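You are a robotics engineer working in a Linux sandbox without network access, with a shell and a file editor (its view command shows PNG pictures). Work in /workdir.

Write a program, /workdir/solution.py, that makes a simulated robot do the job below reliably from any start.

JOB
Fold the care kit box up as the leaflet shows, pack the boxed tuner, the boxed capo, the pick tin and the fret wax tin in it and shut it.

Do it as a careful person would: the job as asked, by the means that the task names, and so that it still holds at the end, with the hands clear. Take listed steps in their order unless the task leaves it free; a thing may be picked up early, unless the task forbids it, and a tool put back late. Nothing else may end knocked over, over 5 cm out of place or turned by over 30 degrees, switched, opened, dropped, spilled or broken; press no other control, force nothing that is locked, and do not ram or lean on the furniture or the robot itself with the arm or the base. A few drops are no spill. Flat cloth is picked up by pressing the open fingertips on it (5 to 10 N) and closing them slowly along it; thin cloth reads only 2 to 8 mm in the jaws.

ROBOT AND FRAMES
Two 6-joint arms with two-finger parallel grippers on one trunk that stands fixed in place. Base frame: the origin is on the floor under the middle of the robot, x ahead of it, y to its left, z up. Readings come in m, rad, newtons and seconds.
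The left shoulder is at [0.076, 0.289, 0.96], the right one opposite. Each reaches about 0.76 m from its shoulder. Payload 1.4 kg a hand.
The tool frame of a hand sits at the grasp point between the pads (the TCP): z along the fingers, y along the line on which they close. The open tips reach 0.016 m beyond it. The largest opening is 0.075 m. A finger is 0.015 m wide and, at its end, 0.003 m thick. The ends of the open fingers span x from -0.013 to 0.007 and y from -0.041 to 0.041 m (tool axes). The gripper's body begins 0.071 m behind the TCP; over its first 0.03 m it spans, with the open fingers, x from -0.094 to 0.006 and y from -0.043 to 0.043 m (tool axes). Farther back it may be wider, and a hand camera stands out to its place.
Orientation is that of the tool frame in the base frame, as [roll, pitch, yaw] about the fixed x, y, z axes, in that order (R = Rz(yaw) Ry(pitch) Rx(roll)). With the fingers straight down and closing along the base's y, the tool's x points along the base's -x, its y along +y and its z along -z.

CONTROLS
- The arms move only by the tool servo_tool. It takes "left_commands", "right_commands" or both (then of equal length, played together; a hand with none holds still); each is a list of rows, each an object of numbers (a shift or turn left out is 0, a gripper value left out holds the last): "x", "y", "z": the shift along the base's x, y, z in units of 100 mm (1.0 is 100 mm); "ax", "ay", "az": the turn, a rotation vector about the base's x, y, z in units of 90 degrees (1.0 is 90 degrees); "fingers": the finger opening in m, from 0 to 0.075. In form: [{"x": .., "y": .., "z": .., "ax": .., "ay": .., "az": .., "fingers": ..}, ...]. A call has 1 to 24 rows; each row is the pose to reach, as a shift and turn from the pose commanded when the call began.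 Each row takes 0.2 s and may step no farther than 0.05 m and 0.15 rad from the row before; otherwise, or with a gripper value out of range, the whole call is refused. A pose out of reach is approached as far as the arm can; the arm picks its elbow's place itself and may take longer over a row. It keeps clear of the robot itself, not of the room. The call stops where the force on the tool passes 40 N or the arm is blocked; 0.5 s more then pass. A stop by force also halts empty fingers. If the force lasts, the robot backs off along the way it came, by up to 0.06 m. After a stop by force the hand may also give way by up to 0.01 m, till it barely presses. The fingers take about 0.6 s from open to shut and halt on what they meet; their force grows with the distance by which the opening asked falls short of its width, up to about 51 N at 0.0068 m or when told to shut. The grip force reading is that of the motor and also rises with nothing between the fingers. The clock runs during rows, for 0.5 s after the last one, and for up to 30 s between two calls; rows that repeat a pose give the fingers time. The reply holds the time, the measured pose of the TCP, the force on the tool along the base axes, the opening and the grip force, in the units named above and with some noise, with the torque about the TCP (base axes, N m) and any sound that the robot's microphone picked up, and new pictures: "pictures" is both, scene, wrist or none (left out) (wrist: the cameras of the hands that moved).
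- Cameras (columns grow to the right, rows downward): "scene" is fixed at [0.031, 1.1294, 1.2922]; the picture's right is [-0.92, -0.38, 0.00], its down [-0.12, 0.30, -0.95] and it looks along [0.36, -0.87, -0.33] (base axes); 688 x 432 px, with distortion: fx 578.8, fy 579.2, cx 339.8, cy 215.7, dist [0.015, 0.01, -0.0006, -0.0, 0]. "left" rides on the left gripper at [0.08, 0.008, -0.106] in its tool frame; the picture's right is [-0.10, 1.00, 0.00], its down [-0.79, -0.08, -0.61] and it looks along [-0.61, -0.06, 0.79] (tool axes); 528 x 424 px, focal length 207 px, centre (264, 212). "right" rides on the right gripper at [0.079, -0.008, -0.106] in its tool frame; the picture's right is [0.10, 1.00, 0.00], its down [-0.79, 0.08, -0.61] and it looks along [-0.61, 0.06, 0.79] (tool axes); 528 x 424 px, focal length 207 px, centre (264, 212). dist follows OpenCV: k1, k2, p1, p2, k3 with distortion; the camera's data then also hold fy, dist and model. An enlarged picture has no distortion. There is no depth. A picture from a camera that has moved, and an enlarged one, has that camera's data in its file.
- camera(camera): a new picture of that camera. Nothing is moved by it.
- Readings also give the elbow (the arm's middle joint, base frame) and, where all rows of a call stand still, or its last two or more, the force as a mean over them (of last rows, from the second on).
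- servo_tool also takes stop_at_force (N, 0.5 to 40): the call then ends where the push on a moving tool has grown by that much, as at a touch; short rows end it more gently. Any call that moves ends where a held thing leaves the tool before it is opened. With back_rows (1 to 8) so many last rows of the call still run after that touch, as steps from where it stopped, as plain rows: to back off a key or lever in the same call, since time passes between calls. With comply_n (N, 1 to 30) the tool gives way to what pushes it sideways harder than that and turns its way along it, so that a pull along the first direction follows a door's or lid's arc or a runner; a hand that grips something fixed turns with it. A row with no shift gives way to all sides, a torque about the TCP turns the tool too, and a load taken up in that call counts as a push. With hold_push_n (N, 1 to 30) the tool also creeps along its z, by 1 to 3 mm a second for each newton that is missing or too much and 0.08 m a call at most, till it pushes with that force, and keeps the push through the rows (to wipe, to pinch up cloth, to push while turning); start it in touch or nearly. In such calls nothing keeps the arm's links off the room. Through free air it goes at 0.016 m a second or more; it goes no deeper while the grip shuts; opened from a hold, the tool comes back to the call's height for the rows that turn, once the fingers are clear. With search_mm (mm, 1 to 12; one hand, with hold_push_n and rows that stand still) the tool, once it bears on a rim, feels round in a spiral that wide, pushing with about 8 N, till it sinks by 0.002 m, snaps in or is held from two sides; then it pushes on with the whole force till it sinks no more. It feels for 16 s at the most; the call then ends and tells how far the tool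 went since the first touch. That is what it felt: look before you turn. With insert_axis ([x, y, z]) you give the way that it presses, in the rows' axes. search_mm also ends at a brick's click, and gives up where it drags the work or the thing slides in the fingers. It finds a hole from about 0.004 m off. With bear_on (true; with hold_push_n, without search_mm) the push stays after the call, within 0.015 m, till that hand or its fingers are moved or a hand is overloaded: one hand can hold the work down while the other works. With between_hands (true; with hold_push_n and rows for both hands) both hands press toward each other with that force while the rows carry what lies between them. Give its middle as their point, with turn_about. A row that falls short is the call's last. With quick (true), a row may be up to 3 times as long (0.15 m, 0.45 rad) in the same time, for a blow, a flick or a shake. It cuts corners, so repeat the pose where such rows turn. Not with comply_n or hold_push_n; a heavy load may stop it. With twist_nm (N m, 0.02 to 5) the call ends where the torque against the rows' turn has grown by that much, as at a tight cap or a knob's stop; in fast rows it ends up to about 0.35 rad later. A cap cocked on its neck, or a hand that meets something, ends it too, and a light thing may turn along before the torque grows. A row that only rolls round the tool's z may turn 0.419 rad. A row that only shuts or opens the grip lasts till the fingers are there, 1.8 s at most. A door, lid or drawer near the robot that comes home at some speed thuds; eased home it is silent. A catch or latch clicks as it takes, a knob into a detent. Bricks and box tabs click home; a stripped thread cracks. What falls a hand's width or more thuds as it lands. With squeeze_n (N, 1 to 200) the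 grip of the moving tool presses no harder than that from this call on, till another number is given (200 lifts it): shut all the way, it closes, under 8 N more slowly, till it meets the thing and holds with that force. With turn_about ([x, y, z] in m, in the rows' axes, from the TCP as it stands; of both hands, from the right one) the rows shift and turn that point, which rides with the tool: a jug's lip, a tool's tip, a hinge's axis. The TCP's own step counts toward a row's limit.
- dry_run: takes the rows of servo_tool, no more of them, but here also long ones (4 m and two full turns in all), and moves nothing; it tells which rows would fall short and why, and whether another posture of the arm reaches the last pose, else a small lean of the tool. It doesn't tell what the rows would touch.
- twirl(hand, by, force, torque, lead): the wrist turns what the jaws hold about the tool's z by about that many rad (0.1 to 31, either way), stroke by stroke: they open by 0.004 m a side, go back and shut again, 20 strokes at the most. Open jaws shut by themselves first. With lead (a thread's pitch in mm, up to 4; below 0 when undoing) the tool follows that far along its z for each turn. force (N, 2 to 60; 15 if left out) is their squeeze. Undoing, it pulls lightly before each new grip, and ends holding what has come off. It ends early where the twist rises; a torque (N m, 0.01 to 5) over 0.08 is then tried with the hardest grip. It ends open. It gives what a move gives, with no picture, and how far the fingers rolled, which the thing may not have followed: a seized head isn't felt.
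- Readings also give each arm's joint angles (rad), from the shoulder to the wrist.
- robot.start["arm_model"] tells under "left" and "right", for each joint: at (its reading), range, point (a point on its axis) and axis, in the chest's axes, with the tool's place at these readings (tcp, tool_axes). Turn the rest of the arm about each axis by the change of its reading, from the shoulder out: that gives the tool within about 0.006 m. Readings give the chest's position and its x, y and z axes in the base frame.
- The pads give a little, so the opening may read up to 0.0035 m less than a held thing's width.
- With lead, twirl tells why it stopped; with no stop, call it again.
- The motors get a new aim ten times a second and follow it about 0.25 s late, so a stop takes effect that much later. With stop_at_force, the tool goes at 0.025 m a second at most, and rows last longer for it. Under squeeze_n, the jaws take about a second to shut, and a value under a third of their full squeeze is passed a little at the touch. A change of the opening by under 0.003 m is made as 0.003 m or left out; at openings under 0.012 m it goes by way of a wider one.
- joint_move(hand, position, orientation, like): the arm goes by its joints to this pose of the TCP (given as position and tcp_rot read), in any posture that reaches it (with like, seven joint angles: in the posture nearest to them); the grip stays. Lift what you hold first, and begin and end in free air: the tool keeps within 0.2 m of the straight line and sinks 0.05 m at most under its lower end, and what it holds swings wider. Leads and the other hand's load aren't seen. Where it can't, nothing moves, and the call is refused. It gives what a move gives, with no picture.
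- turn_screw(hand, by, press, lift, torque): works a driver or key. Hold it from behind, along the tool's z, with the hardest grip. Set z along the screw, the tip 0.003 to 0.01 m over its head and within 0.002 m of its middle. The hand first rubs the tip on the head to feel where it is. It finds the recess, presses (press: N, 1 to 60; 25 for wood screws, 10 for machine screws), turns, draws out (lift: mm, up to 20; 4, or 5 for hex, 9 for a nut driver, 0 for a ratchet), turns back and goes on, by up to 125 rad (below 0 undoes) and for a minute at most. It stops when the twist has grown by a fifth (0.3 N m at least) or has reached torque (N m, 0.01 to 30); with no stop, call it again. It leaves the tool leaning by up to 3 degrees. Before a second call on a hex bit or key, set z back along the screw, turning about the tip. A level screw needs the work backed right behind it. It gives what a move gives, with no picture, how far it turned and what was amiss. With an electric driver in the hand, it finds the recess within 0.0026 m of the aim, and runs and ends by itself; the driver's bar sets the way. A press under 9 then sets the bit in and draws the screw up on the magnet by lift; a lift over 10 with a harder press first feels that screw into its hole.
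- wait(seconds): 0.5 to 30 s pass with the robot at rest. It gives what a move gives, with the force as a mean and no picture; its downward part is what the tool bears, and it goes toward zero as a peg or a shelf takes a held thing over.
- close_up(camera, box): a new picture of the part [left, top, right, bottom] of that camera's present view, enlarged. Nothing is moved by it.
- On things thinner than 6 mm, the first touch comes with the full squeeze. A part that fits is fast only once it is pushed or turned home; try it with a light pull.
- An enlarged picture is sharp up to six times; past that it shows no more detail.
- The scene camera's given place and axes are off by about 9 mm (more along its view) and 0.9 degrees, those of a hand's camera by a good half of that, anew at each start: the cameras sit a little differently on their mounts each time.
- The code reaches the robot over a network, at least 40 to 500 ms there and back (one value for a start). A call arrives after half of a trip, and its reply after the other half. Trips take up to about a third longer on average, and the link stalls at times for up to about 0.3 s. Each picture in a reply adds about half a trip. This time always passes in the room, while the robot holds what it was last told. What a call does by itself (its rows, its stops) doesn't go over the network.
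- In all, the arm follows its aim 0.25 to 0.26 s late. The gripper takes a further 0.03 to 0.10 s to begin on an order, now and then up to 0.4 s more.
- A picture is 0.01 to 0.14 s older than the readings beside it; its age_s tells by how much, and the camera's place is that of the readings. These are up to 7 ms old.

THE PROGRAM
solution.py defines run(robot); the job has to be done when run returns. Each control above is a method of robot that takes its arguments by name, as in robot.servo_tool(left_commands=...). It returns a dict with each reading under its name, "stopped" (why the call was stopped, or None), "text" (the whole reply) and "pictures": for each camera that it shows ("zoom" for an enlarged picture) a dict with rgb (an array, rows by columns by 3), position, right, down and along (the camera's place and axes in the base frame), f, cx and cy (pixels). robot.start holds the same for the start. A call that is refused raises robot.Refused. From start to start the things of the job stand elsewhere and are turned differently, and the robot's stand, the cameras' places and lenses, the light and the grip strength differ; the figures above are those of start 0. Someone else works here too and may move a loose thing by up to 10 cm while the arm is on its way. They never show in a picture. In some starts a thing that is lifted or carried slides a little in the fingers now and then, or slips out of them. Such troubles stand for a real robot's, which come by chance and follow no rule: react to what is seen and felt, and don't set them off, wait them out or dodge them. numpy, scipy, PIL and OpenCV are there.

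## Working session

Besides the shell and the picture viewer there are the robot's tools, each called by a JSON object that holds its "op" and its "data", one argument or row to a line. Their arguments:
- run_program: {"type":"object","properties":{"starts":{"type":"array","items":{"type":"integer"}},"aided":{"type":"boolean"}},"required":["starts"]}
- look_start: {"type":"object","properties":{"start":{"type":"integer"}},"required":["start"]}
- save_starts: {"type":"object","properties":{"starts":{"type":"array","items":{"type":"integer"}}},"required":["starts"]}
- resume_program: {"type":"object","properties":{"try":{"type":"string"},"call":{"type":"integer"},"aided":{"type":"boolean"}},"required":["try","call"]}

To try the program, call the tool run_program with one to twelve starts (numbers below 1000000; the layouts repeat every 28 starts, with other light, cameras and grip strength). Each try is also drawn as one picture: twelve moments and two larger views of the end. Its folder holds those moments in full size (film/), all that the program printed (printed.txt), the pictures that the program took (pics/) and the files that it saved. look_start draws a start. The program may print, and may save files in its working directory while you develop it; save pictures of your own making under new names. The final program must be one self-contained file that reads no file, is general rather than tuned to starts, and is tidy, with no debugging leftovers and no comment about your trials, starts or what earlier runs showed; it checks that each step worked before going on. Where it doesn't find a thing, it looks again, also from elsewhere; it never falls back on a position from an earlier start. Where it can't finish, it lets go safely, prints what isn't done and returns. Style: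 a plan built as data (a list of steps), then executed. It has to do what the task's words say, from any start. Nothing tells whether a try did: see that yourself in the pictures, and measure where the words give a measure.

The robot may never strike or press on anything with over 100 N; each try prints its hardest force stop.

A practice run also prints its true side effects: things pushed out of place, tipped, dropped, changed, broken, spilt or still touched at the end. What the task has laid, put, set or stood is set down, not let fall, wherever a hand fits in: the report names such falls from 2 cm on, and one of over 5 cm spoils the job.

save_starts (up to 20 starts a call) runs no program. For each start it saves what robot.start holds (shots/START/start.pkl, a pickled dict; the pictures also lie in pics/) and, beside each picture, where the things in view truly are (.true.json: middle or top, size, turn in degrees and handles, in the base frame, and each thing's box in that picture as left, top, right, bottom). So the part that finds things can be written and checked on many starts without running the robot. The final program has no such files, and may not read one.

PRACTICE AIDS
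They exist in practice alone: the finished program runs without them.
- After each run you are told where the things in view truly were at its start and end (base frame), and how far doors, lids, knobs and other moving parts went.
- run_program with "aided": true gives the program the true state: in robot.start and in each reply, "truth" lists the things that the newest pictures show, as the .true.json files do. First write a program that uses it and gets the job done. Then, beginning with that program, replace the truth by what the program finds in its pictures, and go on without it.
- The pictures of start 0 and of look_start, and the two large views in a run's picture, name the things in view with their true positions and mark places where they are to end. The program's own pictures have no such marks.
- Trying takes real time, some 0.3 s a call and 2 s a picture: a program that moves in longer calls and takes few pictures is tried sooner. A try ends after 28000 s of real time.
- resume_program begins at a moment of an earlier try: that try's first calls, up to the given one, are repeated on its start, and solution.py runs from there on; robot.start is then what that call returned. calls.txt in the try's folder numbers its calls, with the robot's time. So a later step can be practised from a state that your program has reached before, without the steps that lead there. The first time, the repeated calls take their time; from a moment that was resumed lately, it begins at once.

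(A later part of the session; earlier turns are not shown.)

```bash
cd /workdir && cat src/d_rig.py
```

```text
class Goal:
    """A true tool pose with an opening, and a force that the tool is to exert at a point in its own axes."""
    def __init__(self,p,R,opening,force=(0,0,0),at=(0,0,TIP)):
        self.p,self.R,self.opening,self.force,self.at=np.array(p,float),R,opening,np.array(force,float),np.array(at,float)
    def but(self,**changes): return Goal(**{**vars(self),**changes})
    def shifted(self,d): return self.but(p=self.p+d)
    def eased(self): return self.but(force=(0,0,0))
    def raised(self,height): return self.eased().shifted(Z*height)
    def backed(self,distance): return self.eased().shifted(-self.R[:,2]*distance)
    def toward(self,o,u):
        def mix(a,b): return a+(b-a)*u
        return Goal(mix(self.p,o.p),rot(rotvec(o.R@self.R.T)*u)@self.R,o.opening,mix(self.force,o.force),mix(self.at,o.at))
    def gap(self,o): return np.linalg.norm(o.p-self.p)+0.001*np.linalg.norm(o.force-self.force),np.linalg.norm(rotvec(o.R@self.R.T))
def finger_end(R,opening,finger):
    """In tool axes, the lowest spot on the end of one finger (+1 or -1 along the tool's y, 0 for the middle)."""
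    return vec(-0.002-0.006*np.tanh(R[2,0]*12),finger*opening/2,TIP)
def tip_goal(point,R,opening=0.0,finger=0,force=(0,0,0)):
    """The goal that puts a finger's end at a point."""
    at=finger_end(R,opening,finger)
    return Goal(point-R@at,R,opening,force,at)
TRIM=vec(0.04,0.04,0.04,0.08,0.11,0.11)
class Rig:
    """Both arms, moved and read in true coordinates."""
    def __init__(self,robot):
        self.robot,self.reply=robot,robot.start; self.arms={h:Arm(h) for h in SIDE}
        self.command={h:self.read(h) for h in SIDE}; self.trim={h:np.zeros(6) for h in SIDE}
        self.goal={h:Goal(*self.pose(h),OPEN) for h in SIDE}; self.carrying=False; self.heard=''
    def read(self,h): return np.array(self.reply[h+'_position']),Rotation.from_euler('xyz',self.reply[h+'_tcp_rot']).as_matrix()
    def opening(self,h): return self.reply[h+'_opening']
    def force(self,h): return np.linalg.norm(self.reply[h+'_contact_force'])
    def bent(self,h): return self.arms[h].bent(inverse(h,*self.read(h))[0],inverse(h,*self.command[h])[0])
    def pose(self,h): return self.arms[h].pose(self.bent(h))
    def tip(self,h,finger=0):
        p,R=self.pose(h)
        return p+R@finger_end(R,self.opening(h),finger)
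    def view(self,h):
        """The hand camera's picture of the last reply, or else a new one."""
        pictures=self.reply.get('pictures') or {}
        picture=pictures[h] if h in pictures else self.robot.camera(camera=h)['pictures'][h]
        return View(self.arms[h],picture,self.read(h),self.bent(h),self.opening(h),(*self.pose(OTHER[h]),self.opening(OTHER[h])))
    def wait(self,seconds):
        self.reply=self.robot.wait(seconds=seconds); self.heard+=str(self.reply.get('heard',''))
    def row(self,h,goal,trim):
        _,command,margin=self.arms[h].aim(goal.p,goal.R,goal.force,goal.at)
        if margin<0: raise Trouble(f'the {h} hand cannot reach {goal.p.round(3)}')
        return (*chain(h,command+trim)[:2],goal.opening)
    def move(self,step=0.035,hold=1,look=False,squeeze=None,**paths):
        """Takes each named hand through its goal or list of goals; step is the way made in one row."""
        paths={h:[self.goal[h]]+(g if isinstance(g,list) else [g]) for h,g in paths.items()}; rows={h:[] for h in paths}
        for i in range(1,max(map(len,paths.values()))):
            legs={h:(g[min(i-1,len(g)-1)],g[min(i,len(g)-1)]) for h,g in paths.items()}
            n=max(1,*(int(np.ceil(max(a.gap(b)[0]/step,a.gap(b)[1]/min(0.13,step*8)))) for a,b in legs.values()))
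            for h,(a,b) in legs.items():
                for j in range(1,n+1):
                    self.trim[h]=self.trim[h]*max(0,1-a.gap(b)[0]/n/0.03)
                    rows[h].append(self.row(h,a.toward(b,j/n),self.trim[h]))
        for h in paths: self.goal[h]=paths[h][-1]
        return self.play(rows,hold,look,squeeze)
    def settle(self,*hands,look=False):
        """Takes out what the joints' friction has left of the way to the goals."""
        for h in hands:
            g=self.goal[h]; error=self.arms[h].aim(g.p,g.R,g.force,g.at)[0]-inverse(h,*self.read(h))[0]
            self.trim[h]=self.trim[h]+np.clip(error,-0.03,0.03)*0.8
        return self.play({h:[self.row(h,self.goal[h],self.trim[h])] for h in hands},1,look,None)
    def follow(self,limit=20,within=0.003,loose=vec(0,0,0),**goals):
        """Takes loaded fingertips to their goals, making up for what the load bends the arms, but not along loose."""
        self.goal.update(goals)
        for _ in range(4):
            self.play({h:[self.row(h,g,self.trim[h])] for h,g in goals.items()},1,False,None); there=True
            if max(map(self.force,goals))>limit: return False
            for h,g in goals.items():
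                p,R=self.pose(h); miss=g.p+g.R@g.at-p-R@g.at; left=loose*(miss@loose)
                error=inverse(h,g.p-left,g.R)[0]-inverse(h,p,R)[0]
                self.trim[h]=np.clip(self.trim[h]+np.clip(error,-0.03,0.03)*0.7,-TRIM,TRIM)
                there&=np.linalg.norm(miss-left)<within and np.abs(error).max()<0.04
            if there: break
        return True
    def play(self,rows,hold,look,squeeze):
        """Sends rows of commanded poses, split where they step too far; tells whether they all ran."""
        last={h:(*self.command[h],None) for h in rows}; fine={h:[] for h in rows}
        for poses in zip(*rows.values()):
            legs={h:(Goal(*last[h]),Goal(*pose)) for h,pose in zip(rows,poses)}
            n=max(1,*(int(np.ceil(max(a.gap(b)[0]/0.048,a.gap(b)[1]/0.145))) for a,b in legs.values()))
            for h,(a,b) in legs.items(): fine[h]+=[a.toward(b,(j+1)/n) for j in range(n)]
            last=dict(zip(rows,poses))
        for goals in fine.values(): goals+=[goals[-1]]*hold
        count=max(map(len,fine.values())); first=0
        while first<count:
            call={'pictures':'wrist'} if look and first+24>=count else {}
            if squeeze: call['squeeze_n']=squeeze
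            for h,goals in fine.items():
                p,R=self.command[h]
                call[h+'_commands']=[dict(zip(('x','y','z','ax','ay','az','fingers'),map(float,np.r_[(g.p-p)*10,rotvec(g.R@R.T)*2/np.pi,np.clip(g.opening,0,OPEN)]))) for g in goals[first:first+24]]
            self.reply=self.robot.servo_tool(**call); why=self.reply['stopped']; self.heard+=str(self.reply.get('heard',''))
            if why or any('reach' in key for key in self.reply):
                for h in fine: self.command[h]=self.read(h)
                if why and 'left the tool' in why and not self.carrying:
                    done=int(why.split('row ')[1].split()[0].strip(':')) if 'row ' in why else 24
                    return self.play({h:[(g.p,g.R,g.opening) for g in goals[min(first+done,count)-1:]] for h,goals in fine.items()},0,look,squeeze)
                for h in fine: self.trim[h]=np.zeros(6); self.goal[h]=Goal(*self.pose(h),self.goal[h].opening)
                raise Trouble(why or 'an arm fell short of its path')
            for h,goals in fine.items(): g=goals[first:first+24][-1]; self.command[h]=(g.p,g.R)
            first+=24
def finger_balls():
    """Balls (x, y beyond the pad, z, radius) that fill one finger."""
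    balls=[]
    for up in np.arange(0.0015,0.07,0.007):
        back=np.interp(up,[0,0.02,0.055,0.07],[-0.011,-0.027,-0.06,-0.09]); r=np.interp(up,[0,0.028,0.065],[0.0015,0.0036,0.01])
        balls+=[(x,r,TIP-up,r) for x in np.linspace(back+r,0.005-r,int((0.005-back)/(0.006+r))+1)]
    return np.array(balls)
FINGER=finger_balls()
PALM=np.array([(x,y,-0.073,0.017) for x in(-0.08,-0.056,-0.032,-0.008) for y in(-0.03,0,0.03)]+[(-0.044,0,z,0.03) for z in(-0.1,-0.125,-0.15,-0.175)]+[(0.086,0,-0.115,0.026)]+[(x,0,-0.115,0.012) for x in(0,0.02,0.04,0.06)])
def arm_balls(h,goal):
    """Balls (place and radius) that fill an arm, the fingers' first, and how far the joints stay from their limits."""
    q,margin=inverse(h,goal.p,goal.R); _,_,axes,(_,shoulder,elbow,knuckle,wrist,_)=chain(h,q)
    hand=np.concatenate([FINGER*[1,s,1,1]+[0,s*goal.opening/2,0,0] for s in(1,-1)]+[PALM]); hand[:,:3]=hand[:,:3]@goal.R.T+goal.p
    motor=axes[4]*SIDE[h]; fore=elbow+rot(-axes[1]*0.74)@(knuckle-elbow)*0.28
    rods=((shoulder,elbow,0.04,8),(fore,knuckle,0.04,8),(knuckle-axes[3]*0.02,knuckle+axes[3]*0.02,0.034,2),(wrist+motor*0.035,wrist+motor*0.066,0.033,2),(knuckle,wrist+motor*0.035,0.027,3))
    return np.concatenate([hand]+[np.c_[np.linspace(a,b,n),np.full(n,r)] for a,b,r,n in rods]),margin
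def platform_gap(balls):
    beyond=np.maximum(np.c_[balls[:,0]-0.162,np.abs(balls[:,1])-0.43,np.abs(balls[:,2]-0.839)-0.029],0)
    return np.min(np.linalg.norm(beyond,axis=1)-balls[:,3])
def ball_gap(a,b): return np.min(cdist(a[:,:3],b[:,:3])-a[:,3:]-b[:,3])
def card_gap(balls,frames,skip=()):
    gaps=[1]
    for name,(R,t) in frames.items():
        if name not in skip:
            local=(balls[:,:3]-t)@R; outline=PANELS[name].outline
            gaps.append(np.min(np.linalg.norm(local-np.clip(local,outline.min(0),outline.max(0)),axis=1)-balls[:,3])-HALF)
    return min(gaps)
def joint_path(h,a,b,step):
    """Goals from a to b along which the joints turn evenly."""
    qa,qb=inverse(h,a.p,a.R)[0],inverse(h,b.p,b.R)[0]; n=int(np.abs(qb-qa).max()/step)+1
    return [Goal(*chain(h,qa+(qb-qa)*(i+1)/n)[:2],b.opening) for i in range(n)]
def lifted(h,goal,height):
    """A goal raised toward a height as far as the arm reaches."""
    goals=(goal.raised(z-goal.p[2]) for z in np.arange(height,goal.p[2],-0.012))
    return next((g for g in goals if inverse(h,g.p,g.R)[1]>0.08),goal.eased())
```

```bash
cd /workdir && cat src/e_job.py src/g_pack.py
```

```text
class Job:
    """What is known of the table, and the moves and looks that all steps share."""
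    def __init__(self,robot):
        self.rig=Rig(robot); self.goods=make_goods(); self.angles=dict.fromkeys(PANELS,0.0)
        self.board=None; self.load=None; self.sights={}; self.pictures=[]; self.expect(); self.put_box(0.43,0.08,0)
    def put_box(self,x,y,yaw): self.place,self.R,self.t=vec(x,y,yaw),turn(Z,yaw),vec(x,y,BOARD_Z+HALF)
    def expect(self,names=(),*shapes):
        """Notes that these panels are about to move, and the shapes they may end in, the likeliest first."""
        self.doubt=names,shapes or({},); self.angles.update(self.doubt[1][0])
    def at(self,x,y,z=0):
        """A point given in mm from the middle of the box's floor."""
        return self.t+self.R@vec(x,y,z)/1000+Z*HALF
    def axes(self,yaw,lean_x=0,lean_y=0): return self.R@hand_axes(yaw,lean_x,lean_y)
    def frames(self,**angles): return panel_frames(self.R,self.t,{**self.angles,**angles})
    def swing(self,name,along,**angles): return Swing(self.frames(**angles),name,along)
    def lying(self,but=None): return [good for good in self.goods.values() if good.p is not None and good is not but]
    def slack(self,balls,margin,but=None):
        """How far an arm stays from its limits, the platform, the leaflet and the goods; it is usable above zero."""
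        gaps=[(margin-0.12)/10,platform_gap(balls)-0.028]+[good.gap(balls)-0.002 for good in self.lying(but)]
        return min(gaps+[self.board.leaflet_gap(balls)-0.005] if self.board else gaps)
    def reaches(self,h,*goals,but=None): return all(self.slack(*arm_balls(h,goal),but)>0 for goal in goals)
    def route(self,h,goal):
        """The lowest way up, across and down to a goal that keeps clear of everything, or else the one that does so best."""
        here=self.rig.goal[h].eased(); frames=self.frames(); other=arm_balls(OTHER[h],self.rig.goal[OTHER[h]])[0]; routes=[]
        def room(g,across):
            balls,margin=arm_balls(h,g); gaps=[(margin-0.03)/5,platform_gap(balls)-0.024,ball_gap(balls,other)-0.029]
            if across:
                if self.load and self.load.hand==h: balls=np.r_[balls,np.c_[g.p+self.load.solid@g.R.T,np.zeros(len(self.load.solid))]]
                gaps+=[card_gap(balls,frames)-0.014,np.min(balls[:,2]-balls[:,3])-BOARD_Z-0.015,self.slack(balls,1)+0.004]+[good.gap(balls)-0.012 for good in self.lying()]
            return min(gaps)
        for high in(0.8,0.83,0.86,0.9,0.95,1.0):
            a,b=lifted(h,here,high),lifted(h,goal,high); shares=np.linspace(0,1,int(a.gap(b)[0]/0.02+a.gap(b)[1]/0.1)+2)
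            ends=min(room(a,True),room(b,True),room(here.toward(a,0.5),False),room(goal.toward(b,0.5),False))
            for path in[joint_path(h,a,b,0.06)]+[[a.toward(b,u).shifted(-X*bow*sin(180*u)) for u in shares] for bow in(0,0.08)]:
                across=[lifted(h,g,high) for g in path]; least=min(ends,*(room(g,True) for g in across if ends>-0.01),1)
                routes.append((least,[a,a]+across[2:-1:3]+[b,b,goal]))
                if least>0: return routes[-1]
        return max(routes,key=lambda route:route[0])
    def travel(self,h,goal,look=False):
        room,path=self.route(h,goal)
        if room<-0.003 and goal.gap(parked(h))[0]>0.01 and not self.load:
            self.park(h); room,path=self.route(h,goal)
        if room<-0.01: raise Trouble(f'the {h} hand has no clear way')
        self.rig.move(**{h:path},step=0.04,look=look)
    def park(self,*hands):
        for h in hands:
            if self.rig.goal[h].gap(parked(h))[0]>0.01: self.travel(h,parked(h))
    def view_from(self,h,goal):
        """Takes a picture from a goal, with the other hand out of the way."""
        self.park(OTHER[h]); self.travel(h,goal); self.rig.move(**{h:goal},look=True)
        return self.rig.view(h)
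    def vantages(self,target,distance):
        """Hands and goals from which a point shows ahead of the open fingers, with what it costs to go there."""
        frames=self.frames()
        for h,s in SIDE.items():
            for yaw in range(-135,136,45):
                for lean_x,lean_y in((0,0),(-22,0),(22,0),(0,25),(0,-22),(-20,22),(-35,0)):
                    R=hand_axes(yaw,lean_x,s*lean_y); goal=Goal(target-R[:,2]*distance,R,OPEN); balls,margin=arm_balls(h,goal)
                    if self.slack(balls,margin)>0.003 and card_gap(balls,frames)>0.025:
                        yield np.hypot(lean_x,lean_y)/40+goal.gap(parked(h))[0]*3+abs(yaw)/150,h,goal
    def outlooks(self,names,distance):
        """Hands and goals for looking at the box, first those from which the angles of these panels show best."""
        frames=self.frames(); middles=[t+R@PANELS[name].outline.mean(0) for name,(R,t) in frames.items() if name in names]
        turned=[(name,self.frames(**{name:self.angles[name]+5})) for name in names]; found=[]
        for cost,h,goal in self.vantages(np.mean(middles or [self.at(0,-30,20)],0),distance):
            mount,mask=self.sights[h]; camera=mount.carried(goal.p,goal.R); edges=card_edges(camera,frames,mask,self.board)
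            shows=[np.sum(np.minimum(np.abs(edges.misses(camera,other))/4,1)*(1+edges.on_board)) for name,other in turned]
            found.append((np.sum(np.sqrt(shows))/max(1,len(names))*2+np.sqrt(np.sum(0.2+edges.on_board))-cost,h,goal,camera.t))
        taken=[]
        for _,h,goal,eye in sorted(found,key=lambda f:-f[0]):
            if all(np.linalg.norm(eye-before)>0.1 for before in taken):
                taken.append(eye)
                yield h,goal
    def card_fit(self,views): return CardFit(views,self.board,[good.points() for good in self.lying()],self.place,self.angles)
    def measure(self,views):
        """Fits the box's place and the angles that are in doubt to pictures; tells whether the box shows."""
        names,guesses=self.doubt
        fixed=[name for name in PANELS if not any(name in family(other) for other in names)]; fits,results=[],[]
        for spans in((),(0.03,),(0.12,0.03)):
            fit=self.card_fit(views)
            for span in spans: fit.search(fixed,span)
            fit.refine(fixed,[],0.008,(10,6,4,3)); fits.append(fit); fit=max(fits,key=lambda f:f.quality(fixed))
            if spans and fit.quality(fixed)>0.77: break
        placed_well=fit.quality(fixed)>0.55
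        for guess in guesses:
            fit.angles={**self.angles,**guess}
            for name in names*(1+(len(names)>1)): fit.scan(name,100 if len(guesses)==1 else 20)
            results.append((fit.score(PANELS),fit.angles))
        fit.angles=max(results,key=lambda result:result[0])[1]
        loose=[name for name in PANELS if name in names or fit.angles[name]>8]; fit.refine(PANELS,loose,0.003,(3,2))
        if placed_well and fit.quality(PANELS)<0.73:
            for name in loose*2: fit.scan(name,30)
        if fit.quality(PANELS)<0.69: return False
        self.put_box(*fit.place); self.angles={**fit.angles,**LOCKED} if fit.angles['W']>78 else fit.angles; self.expect()
        return True
    def inspect(self):
        """Looks at the box from two sides, and from others if need be, for its place and the angles that are in doubt."""
        names=self.doubt[0]
        for distance in(0.1 if names else 0.15,0.21):
            views=[]
            for h,goal in itertools.islice(self.outlooks(names,distance),3):
                views.append(self.view_from(h,goal))
                if len(views)>1 and self.measure(views[-2:]): return
        raise Trouble('the box does not show')
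    def confirm(self,h):
        """Makes sure by the hand's picture that the box is still in its place, and corrects that place."""
        fit=self.card_fit([self.rig.view(h)]); fit.refine(PANELS,[],0.003,(6,4,3)); support=fit.support(PANELS)
        if len(support)<40: return
        if support.mean()<0.55: raise Trouble('the box is not where it was')
        self.put_box(*fit.place)
    def spot(self,view,good,near=None):
        """Finds a good in a picture, if near is given only close to that point; tells whether it shows."""
        hidden=view.hidden(4); frames=self.frames()
        for name,(R,t) in frames.items():
            if self.angles[name]>30 and near is not None and card_depth(view.camera(),{name:(R,t)},view.camera().pixels(near+good.solid)).min()<view.camera().local(near)[2]:
                view.camera().fill_hull(hidden,PANELS[name].outline@R.T+t)
        found=[f for f in find_good(good,view,self.board,hidden) if f[0]<2.7 and (near is None or np.linalg.norm(f[1]-near)<0.13)]
        if found: _,good.p,good.R=min(found,key=lambda f:f[0])
        return bool(found)
    def glance(self,target,distance,tried):
        """A picture of a point from the nearest vantage that is unlike those tried."""
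        for _,h,goal in sorted(self.vantages(target,distance),key=lambda v:v[0]):
            if all(goal.gap(before)[0]>0.08 or goal.gap(before)[1]>1.2 for before in tried):
                tried.append(goal)
                return self.view_from(h,goal)
        return None
    def seek(self,good):
        """Looks for a good where it was last seen, and then all over the table."""
        spots=[self.board.t+self.board.R@vec(x,y,BOARD_Z) for y in(0.34,-0.34,0.1,-0.1) for x in(-0.07,0.07)]; tried=[]
        last,good.p=good.p,None
        if last is not None: spots=[last]*2+sorted(spots,key=lambda spot:np.linalg.norm(spot-last))
        for target in spots+[self.at(0,0)]+spots:
            view=self.glance(target,0.17,tried)
            if view and self.spot(view,good): return
        raise Trouble(f'the {good.name} does not show')
def parked(h): return Goal((0.34,0.42*SIDE[h],0.95),DOWN,OPEN)
SURVEY=[(0,0.05,0.92,0,0,0),(-0.02,-0.03,0.85,40,-20,-15),(0,0.13,0.85,0,-10,30),(-0.09,0.05,0.84,-70,15,10),(0.08,0,0.84,-90,-28,0),(0,0,0.87,-100,-5,20)]
def survey(job,h):
    """Pictures of the flat blank from postures that differ in every joint; from farther off too, if few of them show it."""
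    s=SIDE[h]; views=[]; job.park(OTHER[h])
    for back in(0,0.03,0.06):
        for x,y,z,yaw,lean_x,lean_y in SURVEY:
            wish=Goal((job.t[0]+x-back,job.t[1]-0.04+s*y,z+back),hand_axes(s*yaw,lean_x,s*lean_y),OPEN)
            goals=(wish.toward(wish.but(p=vec(0.38,0.2*s,z+back)),u) for u in np.linspace(0,1,21))
            for goal in itertools.islice((g for g in goals if job.reaches(h,g)),1):
                job.rig.move(**{h:goal},step=0.045,hold=2,look=True); views.append(job.rig.view(h))
        if sum(align(view,job.frames()) is not None for view in views)>4: return views
    raise Trouble(f'the {h} camera does not show the blank well')
def find_blank(job):
    """Finds the flat blank and learns from pictures of it how the arms and their cameras truly stand."""
    rig=job.rig; job.board=None; job.sights={}
    for arm in rig.arms.values(): arm.x=Arm.PRIOR.copy()
    def views():
        yield [rig.view(h) for h in SIDE]
        for y in(0.1,-0.05,0.25): yield [job.view_from('left' if y>0 else 'right',Goal((0.34,y,1.0),DOWN,OPEN))]
    for pictures in views():
        score,place=max(best_place([view],[flat_outline()],(0.44,0.08,0),(0.2,0.32,27),(0.008,0.008,4.5),0.01) for view in pictures)
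        if score>0.08: break
    else: raise Trouble('the blank does not show')
    job.put_box(*place); job.pictures=survey(job,'left')+survey(job,'right')
    for _ in range(2):
        shots=[(view,edges,view.finger_edges()) for view in job.pictures for edges in[align(view,job.frames())] if edges]
        place,miss=calibrate(rig.arms,shots,job.place); job.put_box(*place)
    for h in SIDE: rig.goal[h]=Goal(*rig.pose(h),OPEN); rig.trim[h]=np.zeros(6)
    job.sights={view.arm.h:(view.on_tool(),view.hidden(6,other=False)) for view in job.pictures}
    job.inspect()
    return miss<0.5 and np.all(np.abs(job.place-place)<(0.004,0.004,1.5))
def find_goods(job):
    """Finds the packing board and the four goods."""
    views=[job.glance(vec(job.t[0]-0.02,job.t[1]-0.06+y,BOARD_Z),0.22,[]) for y in(-0.32,0.32)]; views=[view for view in views if view]
    board,score=search_board(job.pictures[::2]+views*2,job.t[:2]-(0,0.05))
    if score<0.02: return False
    job.board=board
    for good in job.goods.values():
        if not any(job.spot(view,good) for view in views): job.seek(good)
    return True
SLOTS={'boxed tuner':(-37,26),'boxed capo':(37,28),'pick tin':(-35,-34),'fret wax tin':(35,-34)}
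PAD=vec(-0.004,0,TIP-0.007)
Load=namedtuple('Load','hand solid good origin grasp')
Grip=namedtuple('Grip','cost hand goal width pitch across')
def grip_axes(yaw,lean,tilt=0):
    """The hand's axes with the jaws' line turned by yaw and tilted, and the wrist leaning about that line."""
    return turn(Z,yaw)@turn(X,tilt)@turn(Y,lean)@DOWN
def holding(job,h,point,R,opening):
    """The goal that has a point between the pads, drawn back as far as the fingers must be to stay off the ground."""
    goal=Goal(point-R@PAD,R,opening,at=PAD); balls=arm_balls(h,goal)[0][:2*len(FINGER)+len(PALM)]
    floor=job.board.level(balls[:,:3],0.004)+2*HALF*PANELS['base'].covers((balls[:,:3]-job.t)@job.R)
    return goal.backed(max(0,0.0025-np.min(balls[:,2]-balls[:,3]-floor))/-R[2,2])
def fits(job,h,goal,good,room=0.002):
    """Whether a hand can come down to a goal at a good, and go up again, without touching anything else."""
    frames=job.frames()
    for g in(goal,goal.raised(0.025),goal.raised(0.065)):
        balls,margin=arm_balls(h,g)
        if job.slack(balls,margin,good)<0 or card_gap(balls[balls[:,2]>BOARD_Z+0.009],frames)<room: return False
    return True
def grips(job,good,hands=SIDE):
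    """Ways to take a good: with its width between the jaws, how far the fingers pitch from its down, and which axis is across."""
    normal=good.R[:,2]*np.sign(good.R[2,2]+1e-9); lines=[]
    if not good.round: lines=[(good.R[:,k],k) for k in(0,1)]
    elif normal[2]>0.5: lines=[(unit(np.cross(normal,turn(Z,a)@X)),1) for a in range(0,180,15)]
    else: lines=[(unit(np.cross(normal,Z)),1)]
    for (line,k),sign in itertools.product(lines,(1,-1)):
        line=line*sign; slope=np.degrees(np.arcsin(line[2])); width=2*good.half[k]
        if abs(slope)>35: continue
        for h,lean,lack in itertools.product(hands,(0,-12,12,-24,24,-36,34),(0,-9,9,-18,18)):
            R=grip_axes(heading(line)-90,lean,slope+lack)
            if inverse(h,good.p-R@PAD+Z*0.065,R)[1]<0.12: continue
            pitch=np.degrees(np.arctan2(normal@R[:,0],-normal@R[:,2]))
            cost=abs(lean)/4+abs(slope)/2+lack**2/12+25*(width>0.055)+abs(inverse(h,good.p,R)[0][5])*2+abs(good.p[1]-0.3*SIDE[h])*30
            yield Grip(cost,h,Goal(good.p-R@PAD,R,OPEN),width,pitch,k)
def usable_grip(job,good,grip):
    """The grip with the widest opening that has room at the good; None if none has."""
    for spare in(0.026,0.012):
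        goal=holding(job,grip.hand,good.p,grip.goal.R,min(OPEN,grip.width+spare))
        if goal.gap(grip.goal)[0]<0.008 and fits(job,grip.hand,goal,good): return grip._replace(goal=goal)
    return None
def put_downs(job,good,grip,spot,yaws):
    """Ways to set a gripped good down flat at a spot, with the jaws' line at one of the yaws: cost and goal."""
    found=[]
    for yaw,lack in itertools.product(yaws,(0,-11,11,-22,22)):
        lean=(grip.pitch+90)%180-90+lack
        for lean in(lean,lean-180*np.sign(lean)):
            if -40<lean<36:
                R=grip_axes(yaw,lean); point=spot+Z*(good.half[2]+good.radius*sin(abs(lack)))
                found.append((abs(lean)/4+lack**2/6+abs(inverse(grip.hand,point,R)[0][5])*2,point,R))
    for cost,point,R in sorted(found,key=lambda f:f[0]):
        goal=Goal(point-R@(grip.goal.R.T@(good.p-grip.goal.p)),R,grip.width+0.008,at=PAD)
        if fits(job,grip.hand,goal,good): return cost,goal
    return None
def best_carry(job,good,places,hands=SIDE):
    """The cheapest grip and goal for taking a good to one of the places (cost, spot, axes of the spot or None)."""
    best=None
    for grip in sorted(grips(job,good,hands),key=lambda g:g.cost):
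        if best and grip.cost>best[0]-places[0][0]: break
        grip=usable_grip(job,good,grip)
        for price,spot,yaw in places if grip else():
            if best and grip.cost+price>best[0]: break
            yaws=range(0,360,30) if yaw is None or good.round else [yaw+90*(1-grip.across)+half for half in(0,180)]
            found=put_downs(job,good,grip,spot,yaws)
            if found and (not best or grip.cost+price+found[0]<best[0]): best=(grip.cost+price+found[0],grip,found[1],spot)
    return best
def carry(job,good,places):
    """Picks a good up and sets it down at one of the places."""
    rig=job.rig; hands=SIDE
    for _ in range(5):
        plan=best_carry(job,good,places(),hands) or best_carry(job,good,places())
        if not plan: raise Trouble(f'no hand can move the {good.name}')
        _,grip,down,spot=plan; h=grip.hand; hands=[h]; above=grip.goal.raised(0.055).but(opening=OPEN); before,points=good.p,good.points()
        if not job.spot(job.view_from(h,above),good,before): job.seek(good)
        elif cdist(points,good.points()).min(1).max()<0.012: break
    else: raise Trouble(f'the {good.name} does not stay in its place')
    same=min(grips(job,good,hands),key=lambda g:g.goal.gap(grip.goal)[1])
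    at=holding(job,h,good.p,grip.goal.R if good.round else same.goal.R,grip.goal.opening)
    rig.move(**{h:[at.raised(0.04),at.raised(0.008)]},step=0.02); rig.settle(h); rig.move(**{h:at},step=0.01,hold=0)
    closed=at.but(opening=0.0); rig.move(**{h:closed},squeeze=22,hold=4)
    def held(): return -0.007<rig.opening(h)-grip.width<0.005
    if not held():
        rig.move(**{h:[at,at,at.raised(0.06)]},squeeze=200)
        raise Trouble(f'the {good.name} is not between the fingers')
    job.load=Load(h,(good.points()-at.p)@at.R,good,good.p,at); good.p=None; rig.carrying=True; down=down.but(opening=0.0)
    try:
        job.travel(h,down.raised(0.012))
        if not held(): raise Trouble(f'the {good.name} has slipped out of the fingers')
        rig.settle(h); rig.move(**{h:down},step=0.006,hold=2)
    except Trouble:
        if not held(): job.load=None; good.p=vec(*rig.pose(h)[0][:2],BOARD_Z+good.half[2])
        raise
    finally: rig.carrying=False
    job.load=None; good.p=spot+Z*good.half[2]; good.R=turn(Z,heading(down.R[:,1])-90*grip.across); free=down.but(opening=grip.width+0.008)
    rig.move(**{h:[free]*4+[free.raised(0.065)]},step=0.015,squeeze=200,hold=0)
    if not job.spot(job.view_from(h,free.raised(0.07).but(opening=OPEN)),good,good.p): job.seek(good)
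def put_back(job):
    """Sets the held good down again where it was taken."""
    rig=job.rig; h,_,good,p,goal=job.load
    job.travel(h,goal.but(opening=0.0).raised(0.01)); rig.move(**{h:goal.but(opening=0.0)},step=0.006)
    job.load=None; good.p=p; rig.move(**{h:[goal]*4+[goal.raised(0.06)]},squeeze=200)
def work_gap(job,points):
    """How far points lie from the ground that the blank and the fingers take up at its present place and its stations."""
    ground=np.concatenate([corners((-0.15,0.15),(-0.35,0.235),[0])@turn(Z,yaw).T+(x,y,0) for x,y,yaw in(job.place,station(job,'out'),station(job,'home'))])
    bounds=ConvexHull(ground[:,:2]).equations
    return np.max(points[...,:2]@bounds[:,:2].T+bounds[:,2],-1)
def free_spots(job,good):
    """Level spots in easy reach and out of the way, the nearest first."""
    board=job.board; spots=corners(np.arange(0.28,0.52,0.02),np.arange(-0.6,0.61,0.015),[0]); beyond=board.beyond(spots); x,y,_=board.local(spots).T
    ok=((beyond<-good.radius-0.004)|(beyond>good.radius+0.02))&(np.abs(x)<0.14)&(np.abs(y)<0.5)&(work_gap(job,spots)>good.radius+0.008)
    for other in job.lying(good): ok&=np.linalg.norm(spots[:,:2]-other.p[:2],axis=1)>good.radius+other.radius+0.03
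    spots[:,2]=board.level(spots); costs=np.linalg.norm(spots-good.p,axis=1)*60+np.hypot(spots[:,0]-0.36,np.abs(spots[:,1])-0.33)*80
    order=[k for k in np.argsort(costs) if ok[k]]
    return [(costs[k],spots[k],None) for k in order[:24:3]]
def clear_way(job):
    """Sets aside the goods that lie where the blank and the fingers have to go."""
    def in_the_way(): return sorted((good for good in job.lying() if work_gap(job,good.points()).min()<0),key=lambda good:-work_gap(job,good.p))
    for good in in_the_way(): carry(job,good,lambda:free_spots(job,good))
    return not in_the_way()
def is_packed(job,good):
    if good.p is None or abs(good.R[2,2])<0.95: return False
    x,y,_=((good.points()-job.t)@job.R*1000).T; slot=job.at(*SLOTS[good.name])
    return np.abs(x).max()<75 and -64<y.min() and y.max()<57 and np.linalg.norm((good.p-slot)[:2])<0.009
def pack(job,name):
    """Puts a good in its place in the box, by way of a nearer spot where no one grip will do."""
    good=job.goods[name]
    if is_packed(job,good): return True
    def places(): return [(0,job.at(*SLOTS[name]),job.place[2])]+[(25+cost/4,spot,yaw) for cost,spot,yaw in free_spots(job,good)]
    if good.p is None: job.seek(good)
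    carry(job,good,places)
    return is_packed(job,good)
def check_packing(job):
    """Looks into the box for all four goods, and packs again any that is not in its place."""
    view=job.glance(job.at(0,0,10),0.13,[])
    for good in job.goods.values():
        if not (view and job.spot(view,good,good.p)): job.seek(good)
    astray=[good for good in job.goods.values() if not is_packed(job,good)]
    for good in astray: pack(job,good.name)
    return not astray
```

```bash
cd /workdir && cat src/h_plan.py dev/dbg.py mk sm fl lg
```

```text
Step=namedtuple('Step','what action arguments tries')
PLAN=[Step('find the blank',find_blank,(),3),
      Step('find the goods',find_goods,(),3),
      Step('clear the way',clear_way,(),5),
      Step('slide the blank out',slide,('out',),4),
      Step('start the inner wall',pry,('I',),7),
      Step('start the near side',pry,('N',),7),
      Step('fold the near side up',fold_over,('N',),4),
      Step('slide the blank home',slide,('home',),4),
      Step('start the far side',pry,('F',),7),
      Step('fold the far side up',fold_over,('F',),4),
      Step('fold the far front ear in',fold_ear,('FF',),4),
      Step('fold the near front ear in',fold_ear,('NF',),4),
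      Step('fold the far back ear in',fold_ear,('FB',),4),
      Step('fold the near back ear in',fold_ear,('NB',),4),
      Step('stand the far side up',set_upright,('F',),3),
      Step('stand the near side up',set_upright,('N',),3),
      Step('roll the front wall over',roll_front,(),5),
      Step('slide the box out',slide,('out',),4),
      Step('start the near wing',pry,('NW',),7),
      Step('fold the near wing up',fold_over,('NW',),4),
      Step('slide the box home',slide,('home',),4),
      Step('start the far wing',pry,('FW',),7),
      Step('fold the far wing up',fold_over,('FW',),4),
      Step('start the lid flap',pry,('LF',),7),
      Step('fold the lid flap up',fold_over,('LF',),4),
      Step('start the back wall',start_back,(),4),
      Step('raise the back wall',raise_back,(),4),
      *(Step(f'pack the {name}',pack,(name,),7) for name in SLOTS),
      Step('check the packing',check_packing,(),4),
      Step('shut the lid',shut,(),4)]
def let_go(job):
    """Sets down what is held, takes the load off the card, and draws both hands back."""
    rig=job.rig
    if job.load: put_back(job)
    for h in SIDE:
        here=Goal(*rig.pose(h),min(OPEN,rig.opening(h)+0.01)); away=here.backed(0.02).raised(np.clip(0.86-here.p[2],0,0.06))
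        if here.p[2]<0.95 and inverse(h,away.p,away.R)[1]>0.03: rig.move(**{h:[here,here,here.backed(0.02),away]},step=0.015,squeeze=200)
    job.park(*SIDE)
def carry_out(job,step):
    """Tries a step till its check passes; after a trouble the hands let go and the box is looked at anew."""
    troubled=False
    for _ in range(step.tries):
        try:
            if troubled:
                let_go(job)
                if job.board: job.inspect()
            troubled=False
            if step.action(job,*step.arguments): return True
        except (Trouble,job.rig.robot.Refused) as trouble:
            print(f'{step.what}: {trouble}'); troubled=True
    return False
def run(robot):
    job=Job(robot); left=list(itertools.dropwhile(lambda step:carry_out(job,step),PLAN))
    try: let_go(job)
    except (Trouble,robot.Refused) as trouble: print(f'the hands are not clear: {trouble}')
    print('Not done: '+', '.join(step.what for step in left) if left else 'The box is folded, packed and shut.')
import json,pickle,base64,sys,zlib,time,traceback
np.set_printoptions(precision=4,suppress=True,linewidth=200)
SHORT={'care kit box':'box','right front ear':'NF','left front ear':'FF','right back ear':'NB','left back ear':'FB','right side':'N','left side':'F','front wall':'W','wall top':'T','inner wall':'I','back wall':'B','lid':'L','lid flap':'LF','right lid wing':'NW','left lid wing':'FW'}
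def truth(r): return {SHORT.get(t['name'][13:],SHORT.get(t['name'],t['name'])):t for t in r.get('truth',[])}
CHEAT=False; STOP=None; LOG=open('log.txt','w')
def log(*a): print(*a,file=LOG,flush=True)
class Spy:
    def __init__(s,robot): s.r=robot; s.start=robot.start; s.Refused=robot.Refused; s.n=0; s.T=truth(robot.start); s.all=dict(s.T); s.top=0
    def __getattr__(s,k):
        def call(**a):
            r=getattr(s.r,k)(**a); s.n+=1; T=truth(r)
            if T: s.T=T; s.all.update(T)
            if 'left_contact_force' in r:
                F=[np.round(r[h+'_contact_force']).astype(int).tolist() for h in SIDE]
                log('    #',s.n,k[:5],*[f"{h[0]}{len(a[h+'_commands'])} {(np.array(r[h+'_position'])*1000).round().astype(int).tolist()} F{f} o{r[h+'_opening']*1000:.0f}" for h,f in zip(SIDE,F) if h+'_commands' in a],r.get('stopped') or '',r.get('heard',''))
            for key in r:
                if key not in s.start and key not in('stopped','text','pictures','truth') and not any(w in key for w in('joints allow','mean force','taken','stop')): log('  >>',s.n,key,str(r[key])[:150])
            return r
        return call
def pack_view(v): return dict(h=v.arm.h,rgb=v.rgb,mount=vars(v.mount),bent=v.bent,opening=v.opening,other=v.other,x=v.arm.x,tint=v.arm.board_tint)
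def draw(view,camera,frames):
    im=view.rgb[...,::-1].copy(); e=card_edges(camera,frames,view.hidden())
    for u in e.uv: cv2.circle(im,tuple(np.round(u).astype(int).tolist()),0,(255,0,255),-1)
    return im
class Dbg(Job):
    def __init__(s,robot):
        s.spy=Spy(robot); Job.__init__(s,s.spy); s.rig.job=s; s.first=0; s.off=None
        if 'RESUME' in globals():
            d,extra=min(((pickle.loads(zlib.decompress(base64.b64decode(b))),e) for b,e in RESUME),key=lambda c:abs(c[0].get('clock',0)-robot.start['clock'])*('clock' in c[0])+sum(np.linalg.norm(c[0]['command'][h][0]-robot.start[h+'_position']) for h in SIDE)+0.3*np.linalg.norm(c[0]['job']['place'][:2]-truth(robot.start).get('box',{'centre':c[0]['job']['place']})['centre'][:2])); exec(extra,globals()); s.spy.n=d['n']; s.first=globals().get('FIRST',d['k']); vars(s).update(d['job']); s.rig.command=d['command']; s.rig.trim=d['trim']
            for h in SIDE: vars(s.rig.arms[h]).update(d['arms'][h]); s.rig.goal[h]=Goal(**d['goal'][h]); s.sights[h]=(Camera(**d['sights'][h][0]),d['sights'][h][1])
            for n,(p,R) in d['goods'].items(): s.goods[n].p,s.goods[n].R=p,R
            s.board=Board(*d['board']); s.put_box(*s.place)
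    def mark(s,k):
        if not s.board: return
        d=dict(k=k,n=s.spy.n,clock=s.rig.reply['clock'],job=dict(place=s.place,angles=s.angles,off=s.off),command=s.rig.command,trim=s.rig.trim,arms={h:vars(s.rig.arms[h]) for h in SIDE},goal={h:vars(s.rig.goal[h]) for h in SIDE},
               sights={h:(vars(c),m) for h,(c,m) in s.sights.items()},goods={n:(g.p,g.R) for n,g in s.goods.items()},board=(*s.board.t[:2],s.board.yaw))
        open(f'mark_{k}.z','wb').write(zlib.compress(pickle.dumps(d)))
    def local(s,p): return ((p-s.t)@s.R*1000-[0,0,1.5]).round(1)
    def box_error(s):
        b=s.spy.all.get('box')
        if not b: return None
        e=s.place-[*b['centre'][:2],b['yaw']%360-180]
        if s.off is None: s.off=e
        return ((e-s.off)*[1000,1000,1]).round().astype(int).tolist()
    def keep(s,kind,views,before,**more):
        pickle.dump(dict(kind=kind,views=[pack_view(v) for v in views],before=before,after=(s.place,dict(s.angles)),T=dict(s.spy.all),board=s.board and (*s.board.t[:2],s.board.yaw),goods={n:(g.p,g.R) for n,g in s.goods.items()},off=s.off,**more),open(f'keep_{s.spy.n:03d}_{kind}.pkl','wb'))
    def measure(s,views):
        names,guesses=s.doubt; before=(s.place,dict(s.angles)); t0=time.time(); ok=Job.measure(s,views); T=s.spy.all; s.keep('measure',views,before,names=names,guesses=guesses)
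        wrong={n:T[n]['now'] for n in PANELS if n in T and abs(T[n]['now']-s.angles[n])>(6 if n not in('T','I') else 12)}
        log(' ',s.spy.n,'measure',ok,s.box_error(),*[f"{n}={s.angles[n]:.0f}"+(f"/{T[n]['now']:.0f}" if n in T else '') for n in PANELS if n in names or n in wrong],(s.place*[1000,1000,1]).round().tolist(),'WRONG'*bool(wrong))
        cv2.imwrite(f'fit_{s.spy.n:03d}.jpg',np.hstack([draw(v,v.camera(),s.frames()) for v in views]))
        if CHEAT:
            s.angles.update(wrong)
            if not ok or np.abs(s.box_error()).max()>6: b=T['box']; s.put_box(*(s.off+[*b['centre'][:2],b['yaw']%360-180])); log('   pose cheated'); ok=True
        return ok
    def confirm(s,h):
        before=(s.place,dict(s.angles)); view=s.rig.view(h)
        try: Job.confirm(s,h); log(' ',s.spy.n,'confirm',((s.place-before[0])*[1000,1000,1]).round(1).tolist(),s.box_error())
        except Trouble:
            log(' ',s.spy.n,'confirm FAILED',s.box_error())
            if not CHEAT or np.abs(s.box_error()).max()>6: raise
        finally: s.keep('confirm',[view],before)
    def spot(s,view,good,near=None):
        before=good.p; ok=Job.spot(s,view,good,near); t=s.spy.all.get(good.name); s.keep('spot'+good.name[-5:].strip().replace(' ',''),[view],before,name=good.name,near=near)
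        log(' ',s.spy.n,'spot',good.name,ok,*([(good.p*1000).round(),'box',s.local(good.p),f'tilt {np.degrees(np.arccos(abs(good.R[2,2]))):.0f}'] if ok else []),*([((good.p-t['centre'])*1000).round(),t['tilt']] if t and ok else []))
        return ok
WATCH=None; real_move=Rig.move
def watched(s,step=0.035,hold=1,look=False,squeeze=None,**paths):
    if not WATCH or step>0.021 or look: return real_move(s,step,hold,look,squeeze,**paths)
    paths={h:g if isinstance(g,list) else [g] for h,g in paths.items()}; n=max(map(len,paths.values())); k=WATCH[1]; job=s.job
    for i in range(0,n,k):
        real_move(s,step,hold*(i+k>=n),False,squeeze,**{h:g[i:i+k] or g[-1:] for h,g in paths.items()})
        for h in paths:
            r=job.spy.camera(camera=h); cv2.imwrite(f'x_{job.spy.n:03d}.jpg',np.asarray(r['pictures'][h]['rgb'])[...,::-1]); T=job.spy.all; g=s.goal[h]; p,R=s.pose(h)
            log('   w',job.spy.n,h[0],*[f"{m}={T[m]['now']:.0f}" for m in WATCH[0].split() if m in T],'want',job.local(g.p+g.R@g.at).round(),'is',job.local(p+R@g.at).round(),np.round(s.reply[h+'_contact_force']),np.round(np.array(T['box']['centre'][:2])*1000))
Rig.move=watched; real_follow=Rig.follow; FWATCH=None
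def followed(s,limit=20,within=0.003,loose=vec(0,0,0),**goals):
    ok=real_follow(s,limit,within,loose,**goals); job=s.job
    for h,g in goals.items():
        if FWATCH: r=job.spy.camera(camera=h); cv2.imwrite(f'x_{job.spy.n:03d}.jpg',np.asarray(r['pictures'][h]['rgb'])[...,::-1])
        T=job.spy.all; p,R=s.pose(h)
        log('   f' if FWATCH or not ok else '    #f',job.spy.n,h[0],ok,*[f"{m}={T[m]['now']:.0f}" for m in (FWATCH or '').split() if m in T],'want',job.local(g.p+g.R@g.at).round(),'is',job.local(p+R@g.at).round(),np.round(s.reply[h+'_contact_force']),*([np.round(np.array(T['box']['centre'][:2])*1000),T['box']['yaw']] if FWATCH else []))
    return ok
Rig.follow=followed
real_carry_out=carry_out
def run(robot):
    job=Dbg(robot); t0=time.time(); out=[]
    for k,step in enumerate(PLAN):
        if k<job.first: continue
        job.mark(k)
        if k==STOP: break
        log(k,step.what,'call',job.spy.n,f'{time.time()-t0:.0f}s'); count=[0]
        def action(*a):
            count[0]+=1
            try: return step.action(*a)
            except Exception as e: log('  TROUBLE',job.spy.n,repr(e)); raise
        try: ok=real_carry_out(job,step._replace(action=action))
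        except Exception: traceback.print_exc(); ok=False
        if count[0]>1: out.append(f'{step.what} x{count[0]}')
        if not ok: print('FAILED',k,step.what); break
    else: k+=1
    print('steps',k,'calls',job.spy.n,f'{time.time()-t0:.0f}s',out)
    try: let_go(job)
    except Exception as e: print('let go',e)
def first_try(k,**patch):
    step=PLAN[k]; keep={n:globals()[n] for n in patch}; globals().update(patch)
    def action(*a):
        try: return step.action(*a)
        finally: globals().update(keep)
    PLAN[k]=step._replace(action=action)
def say(job,tag,h='left',names='W T I',finger=0):
    r=job.spy.camera(camera=h); cv2.imwrite(f'x_{job.spy.n:03d}.jpg',np.asarray(r['pictures'][h]['rgb'])[...,::-1]); T=job.spy.T; rig=job.rig
    log('   s',job.spy.n,tag,*[f"{m}={T[m]['now']:.0f}" for m in names.split() if m in T],'tip',job.local(rig.tip(h,finger)).round(),np.round(rig.reply[h+'_contact_force']),f"o{rig.opening(h)*1000:.1f} g{rig.reply[h+'_gripper_force']:.0f}",rig.heard)
#!/bin/bash
# mk "python line" [try step[:extra python]]...: build the development solution.py; with try and step, the program's state before that step is put in
cd /workdir; cat src/*.py dev/dbg.py > solution.py; echo "$1" >> solution.py; shift
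if [ -n "$1" ]; then python3 - "$@" >> solution.py <<'P'
import sys,glob,pickle,base64,zlib
out=[]
for t,k in zip(sys.argv[1::2],sys.argv[2::2]):
    k,_,extra=k.partition(':'); f=glob.glob(f'runs/{t}*/mark_{k}.z')[0]; b=open(f,'rb').read()
    sys.stderr.write(f"resume {f.split('/')[1]} call {pickle.loads(zlib.decompress(b))['n']}\n"); out.append((base64.b64encode(b).decode(),extra))
print('RESUME=',repr(out))
P
fi
#!/bin/bash
# sm RUN : one line per step
python3 - $1 <<'P'
import sys,glob,re
for d in sorted(glob.glob(f'/workdir/runs/{sys.argv[1]}*')):
    print('==',d.split('/')[-1],end=''); 
    for l in open(d+'/log.txt'):
        l=l.rstrip()
        if l.startswith('    #') or ' confirm [' in l or ('spot' in l and 'False' in l): continue
        if re.match(r'\d+ \w',l): print(' |'+l.split()[0]+':',end='')
        elif ' measure ' in l:
            w=l.split(); e=re.search(r'\[(.*?)\]',l).group(1); big=max(abs(int(x)) for x in e.split(','))>4
            print(' '+('' if w[2]=='True' else 'NOFIT ')+(f'[{e}]'.replace(' ','') if big else '')+(','.join(x for x in w if '=' in x) or '.')+('!@'+w[0] if 'WRONG' in l or big else ''),end='')
        elif ' spot ' in l:
            m=re.findall(r'\[(.*?)\]',l); e=max(abs(float(x)) for x in m[2].split()) if len(m)>2 else 0
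            print(' s'+(f'({l.split()[0]} err {e:.0f})' if e>7 else ''),end='')
        else: print(' <'+l.strip()[:110]+'>',end='')
    print()
P
#!/bin/bash
grep -hE '   [fs] |TROUBLE|measure|^[0-9]|heard' /workdir/runs/$1*/log.txt | sed -E 's/want//; s/\[ */[/g; s/\.( +|\])/ /g; s/ +/ /g; s/ True//' | cut -c1-${2:-85}
#!/bin/bash
# lg RUN [from step] : the log without the calls
for d in /workdir/runs/$1*; do echo "== $(basename $d)"; grep -v '^    #' $d/log.txt | grep -v ' confirm \[' | grep -v 'spot .* False' | cut -c1-150; done
```

```bash
cd /workdir && cat src/c_see.py | sed -n '/^def good_/,/^class CardFit/p' | head -80; grep -n '^def \|^class ' src/c_see.py
```

```text
1:class Camera:
18:def hand_solids(opening):
26:def sample(image,uv,outside=None):
31:def falls(image,uv,normals,reach):
35:def peaks(strength):
41:class View:
77:def clear_of(hidden,uv): return sample(hidden,uv[None],1.0)[0]==0
78:def misses(camera,points,seen,normals): return np.sum((camera.pixels(points)-seen)*normals,1)
79:def card_depth(camera,frames,uv):
86:class Edges(namedtuple('Edges','names points uv normals on_board')):
98:def card_edges(camera,frames,hidden,board=None,panels=PANELS):
114:def best_place(views,outlines,guess,spans,steps,width,polarity=1):
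126:def search_board(views,near):
132:def align(view,frames):
147:def calibrate(arms,shots,place):
161:def find_good(good,view,board,hidden):
181:def family(name):
184:class CardFit:
```

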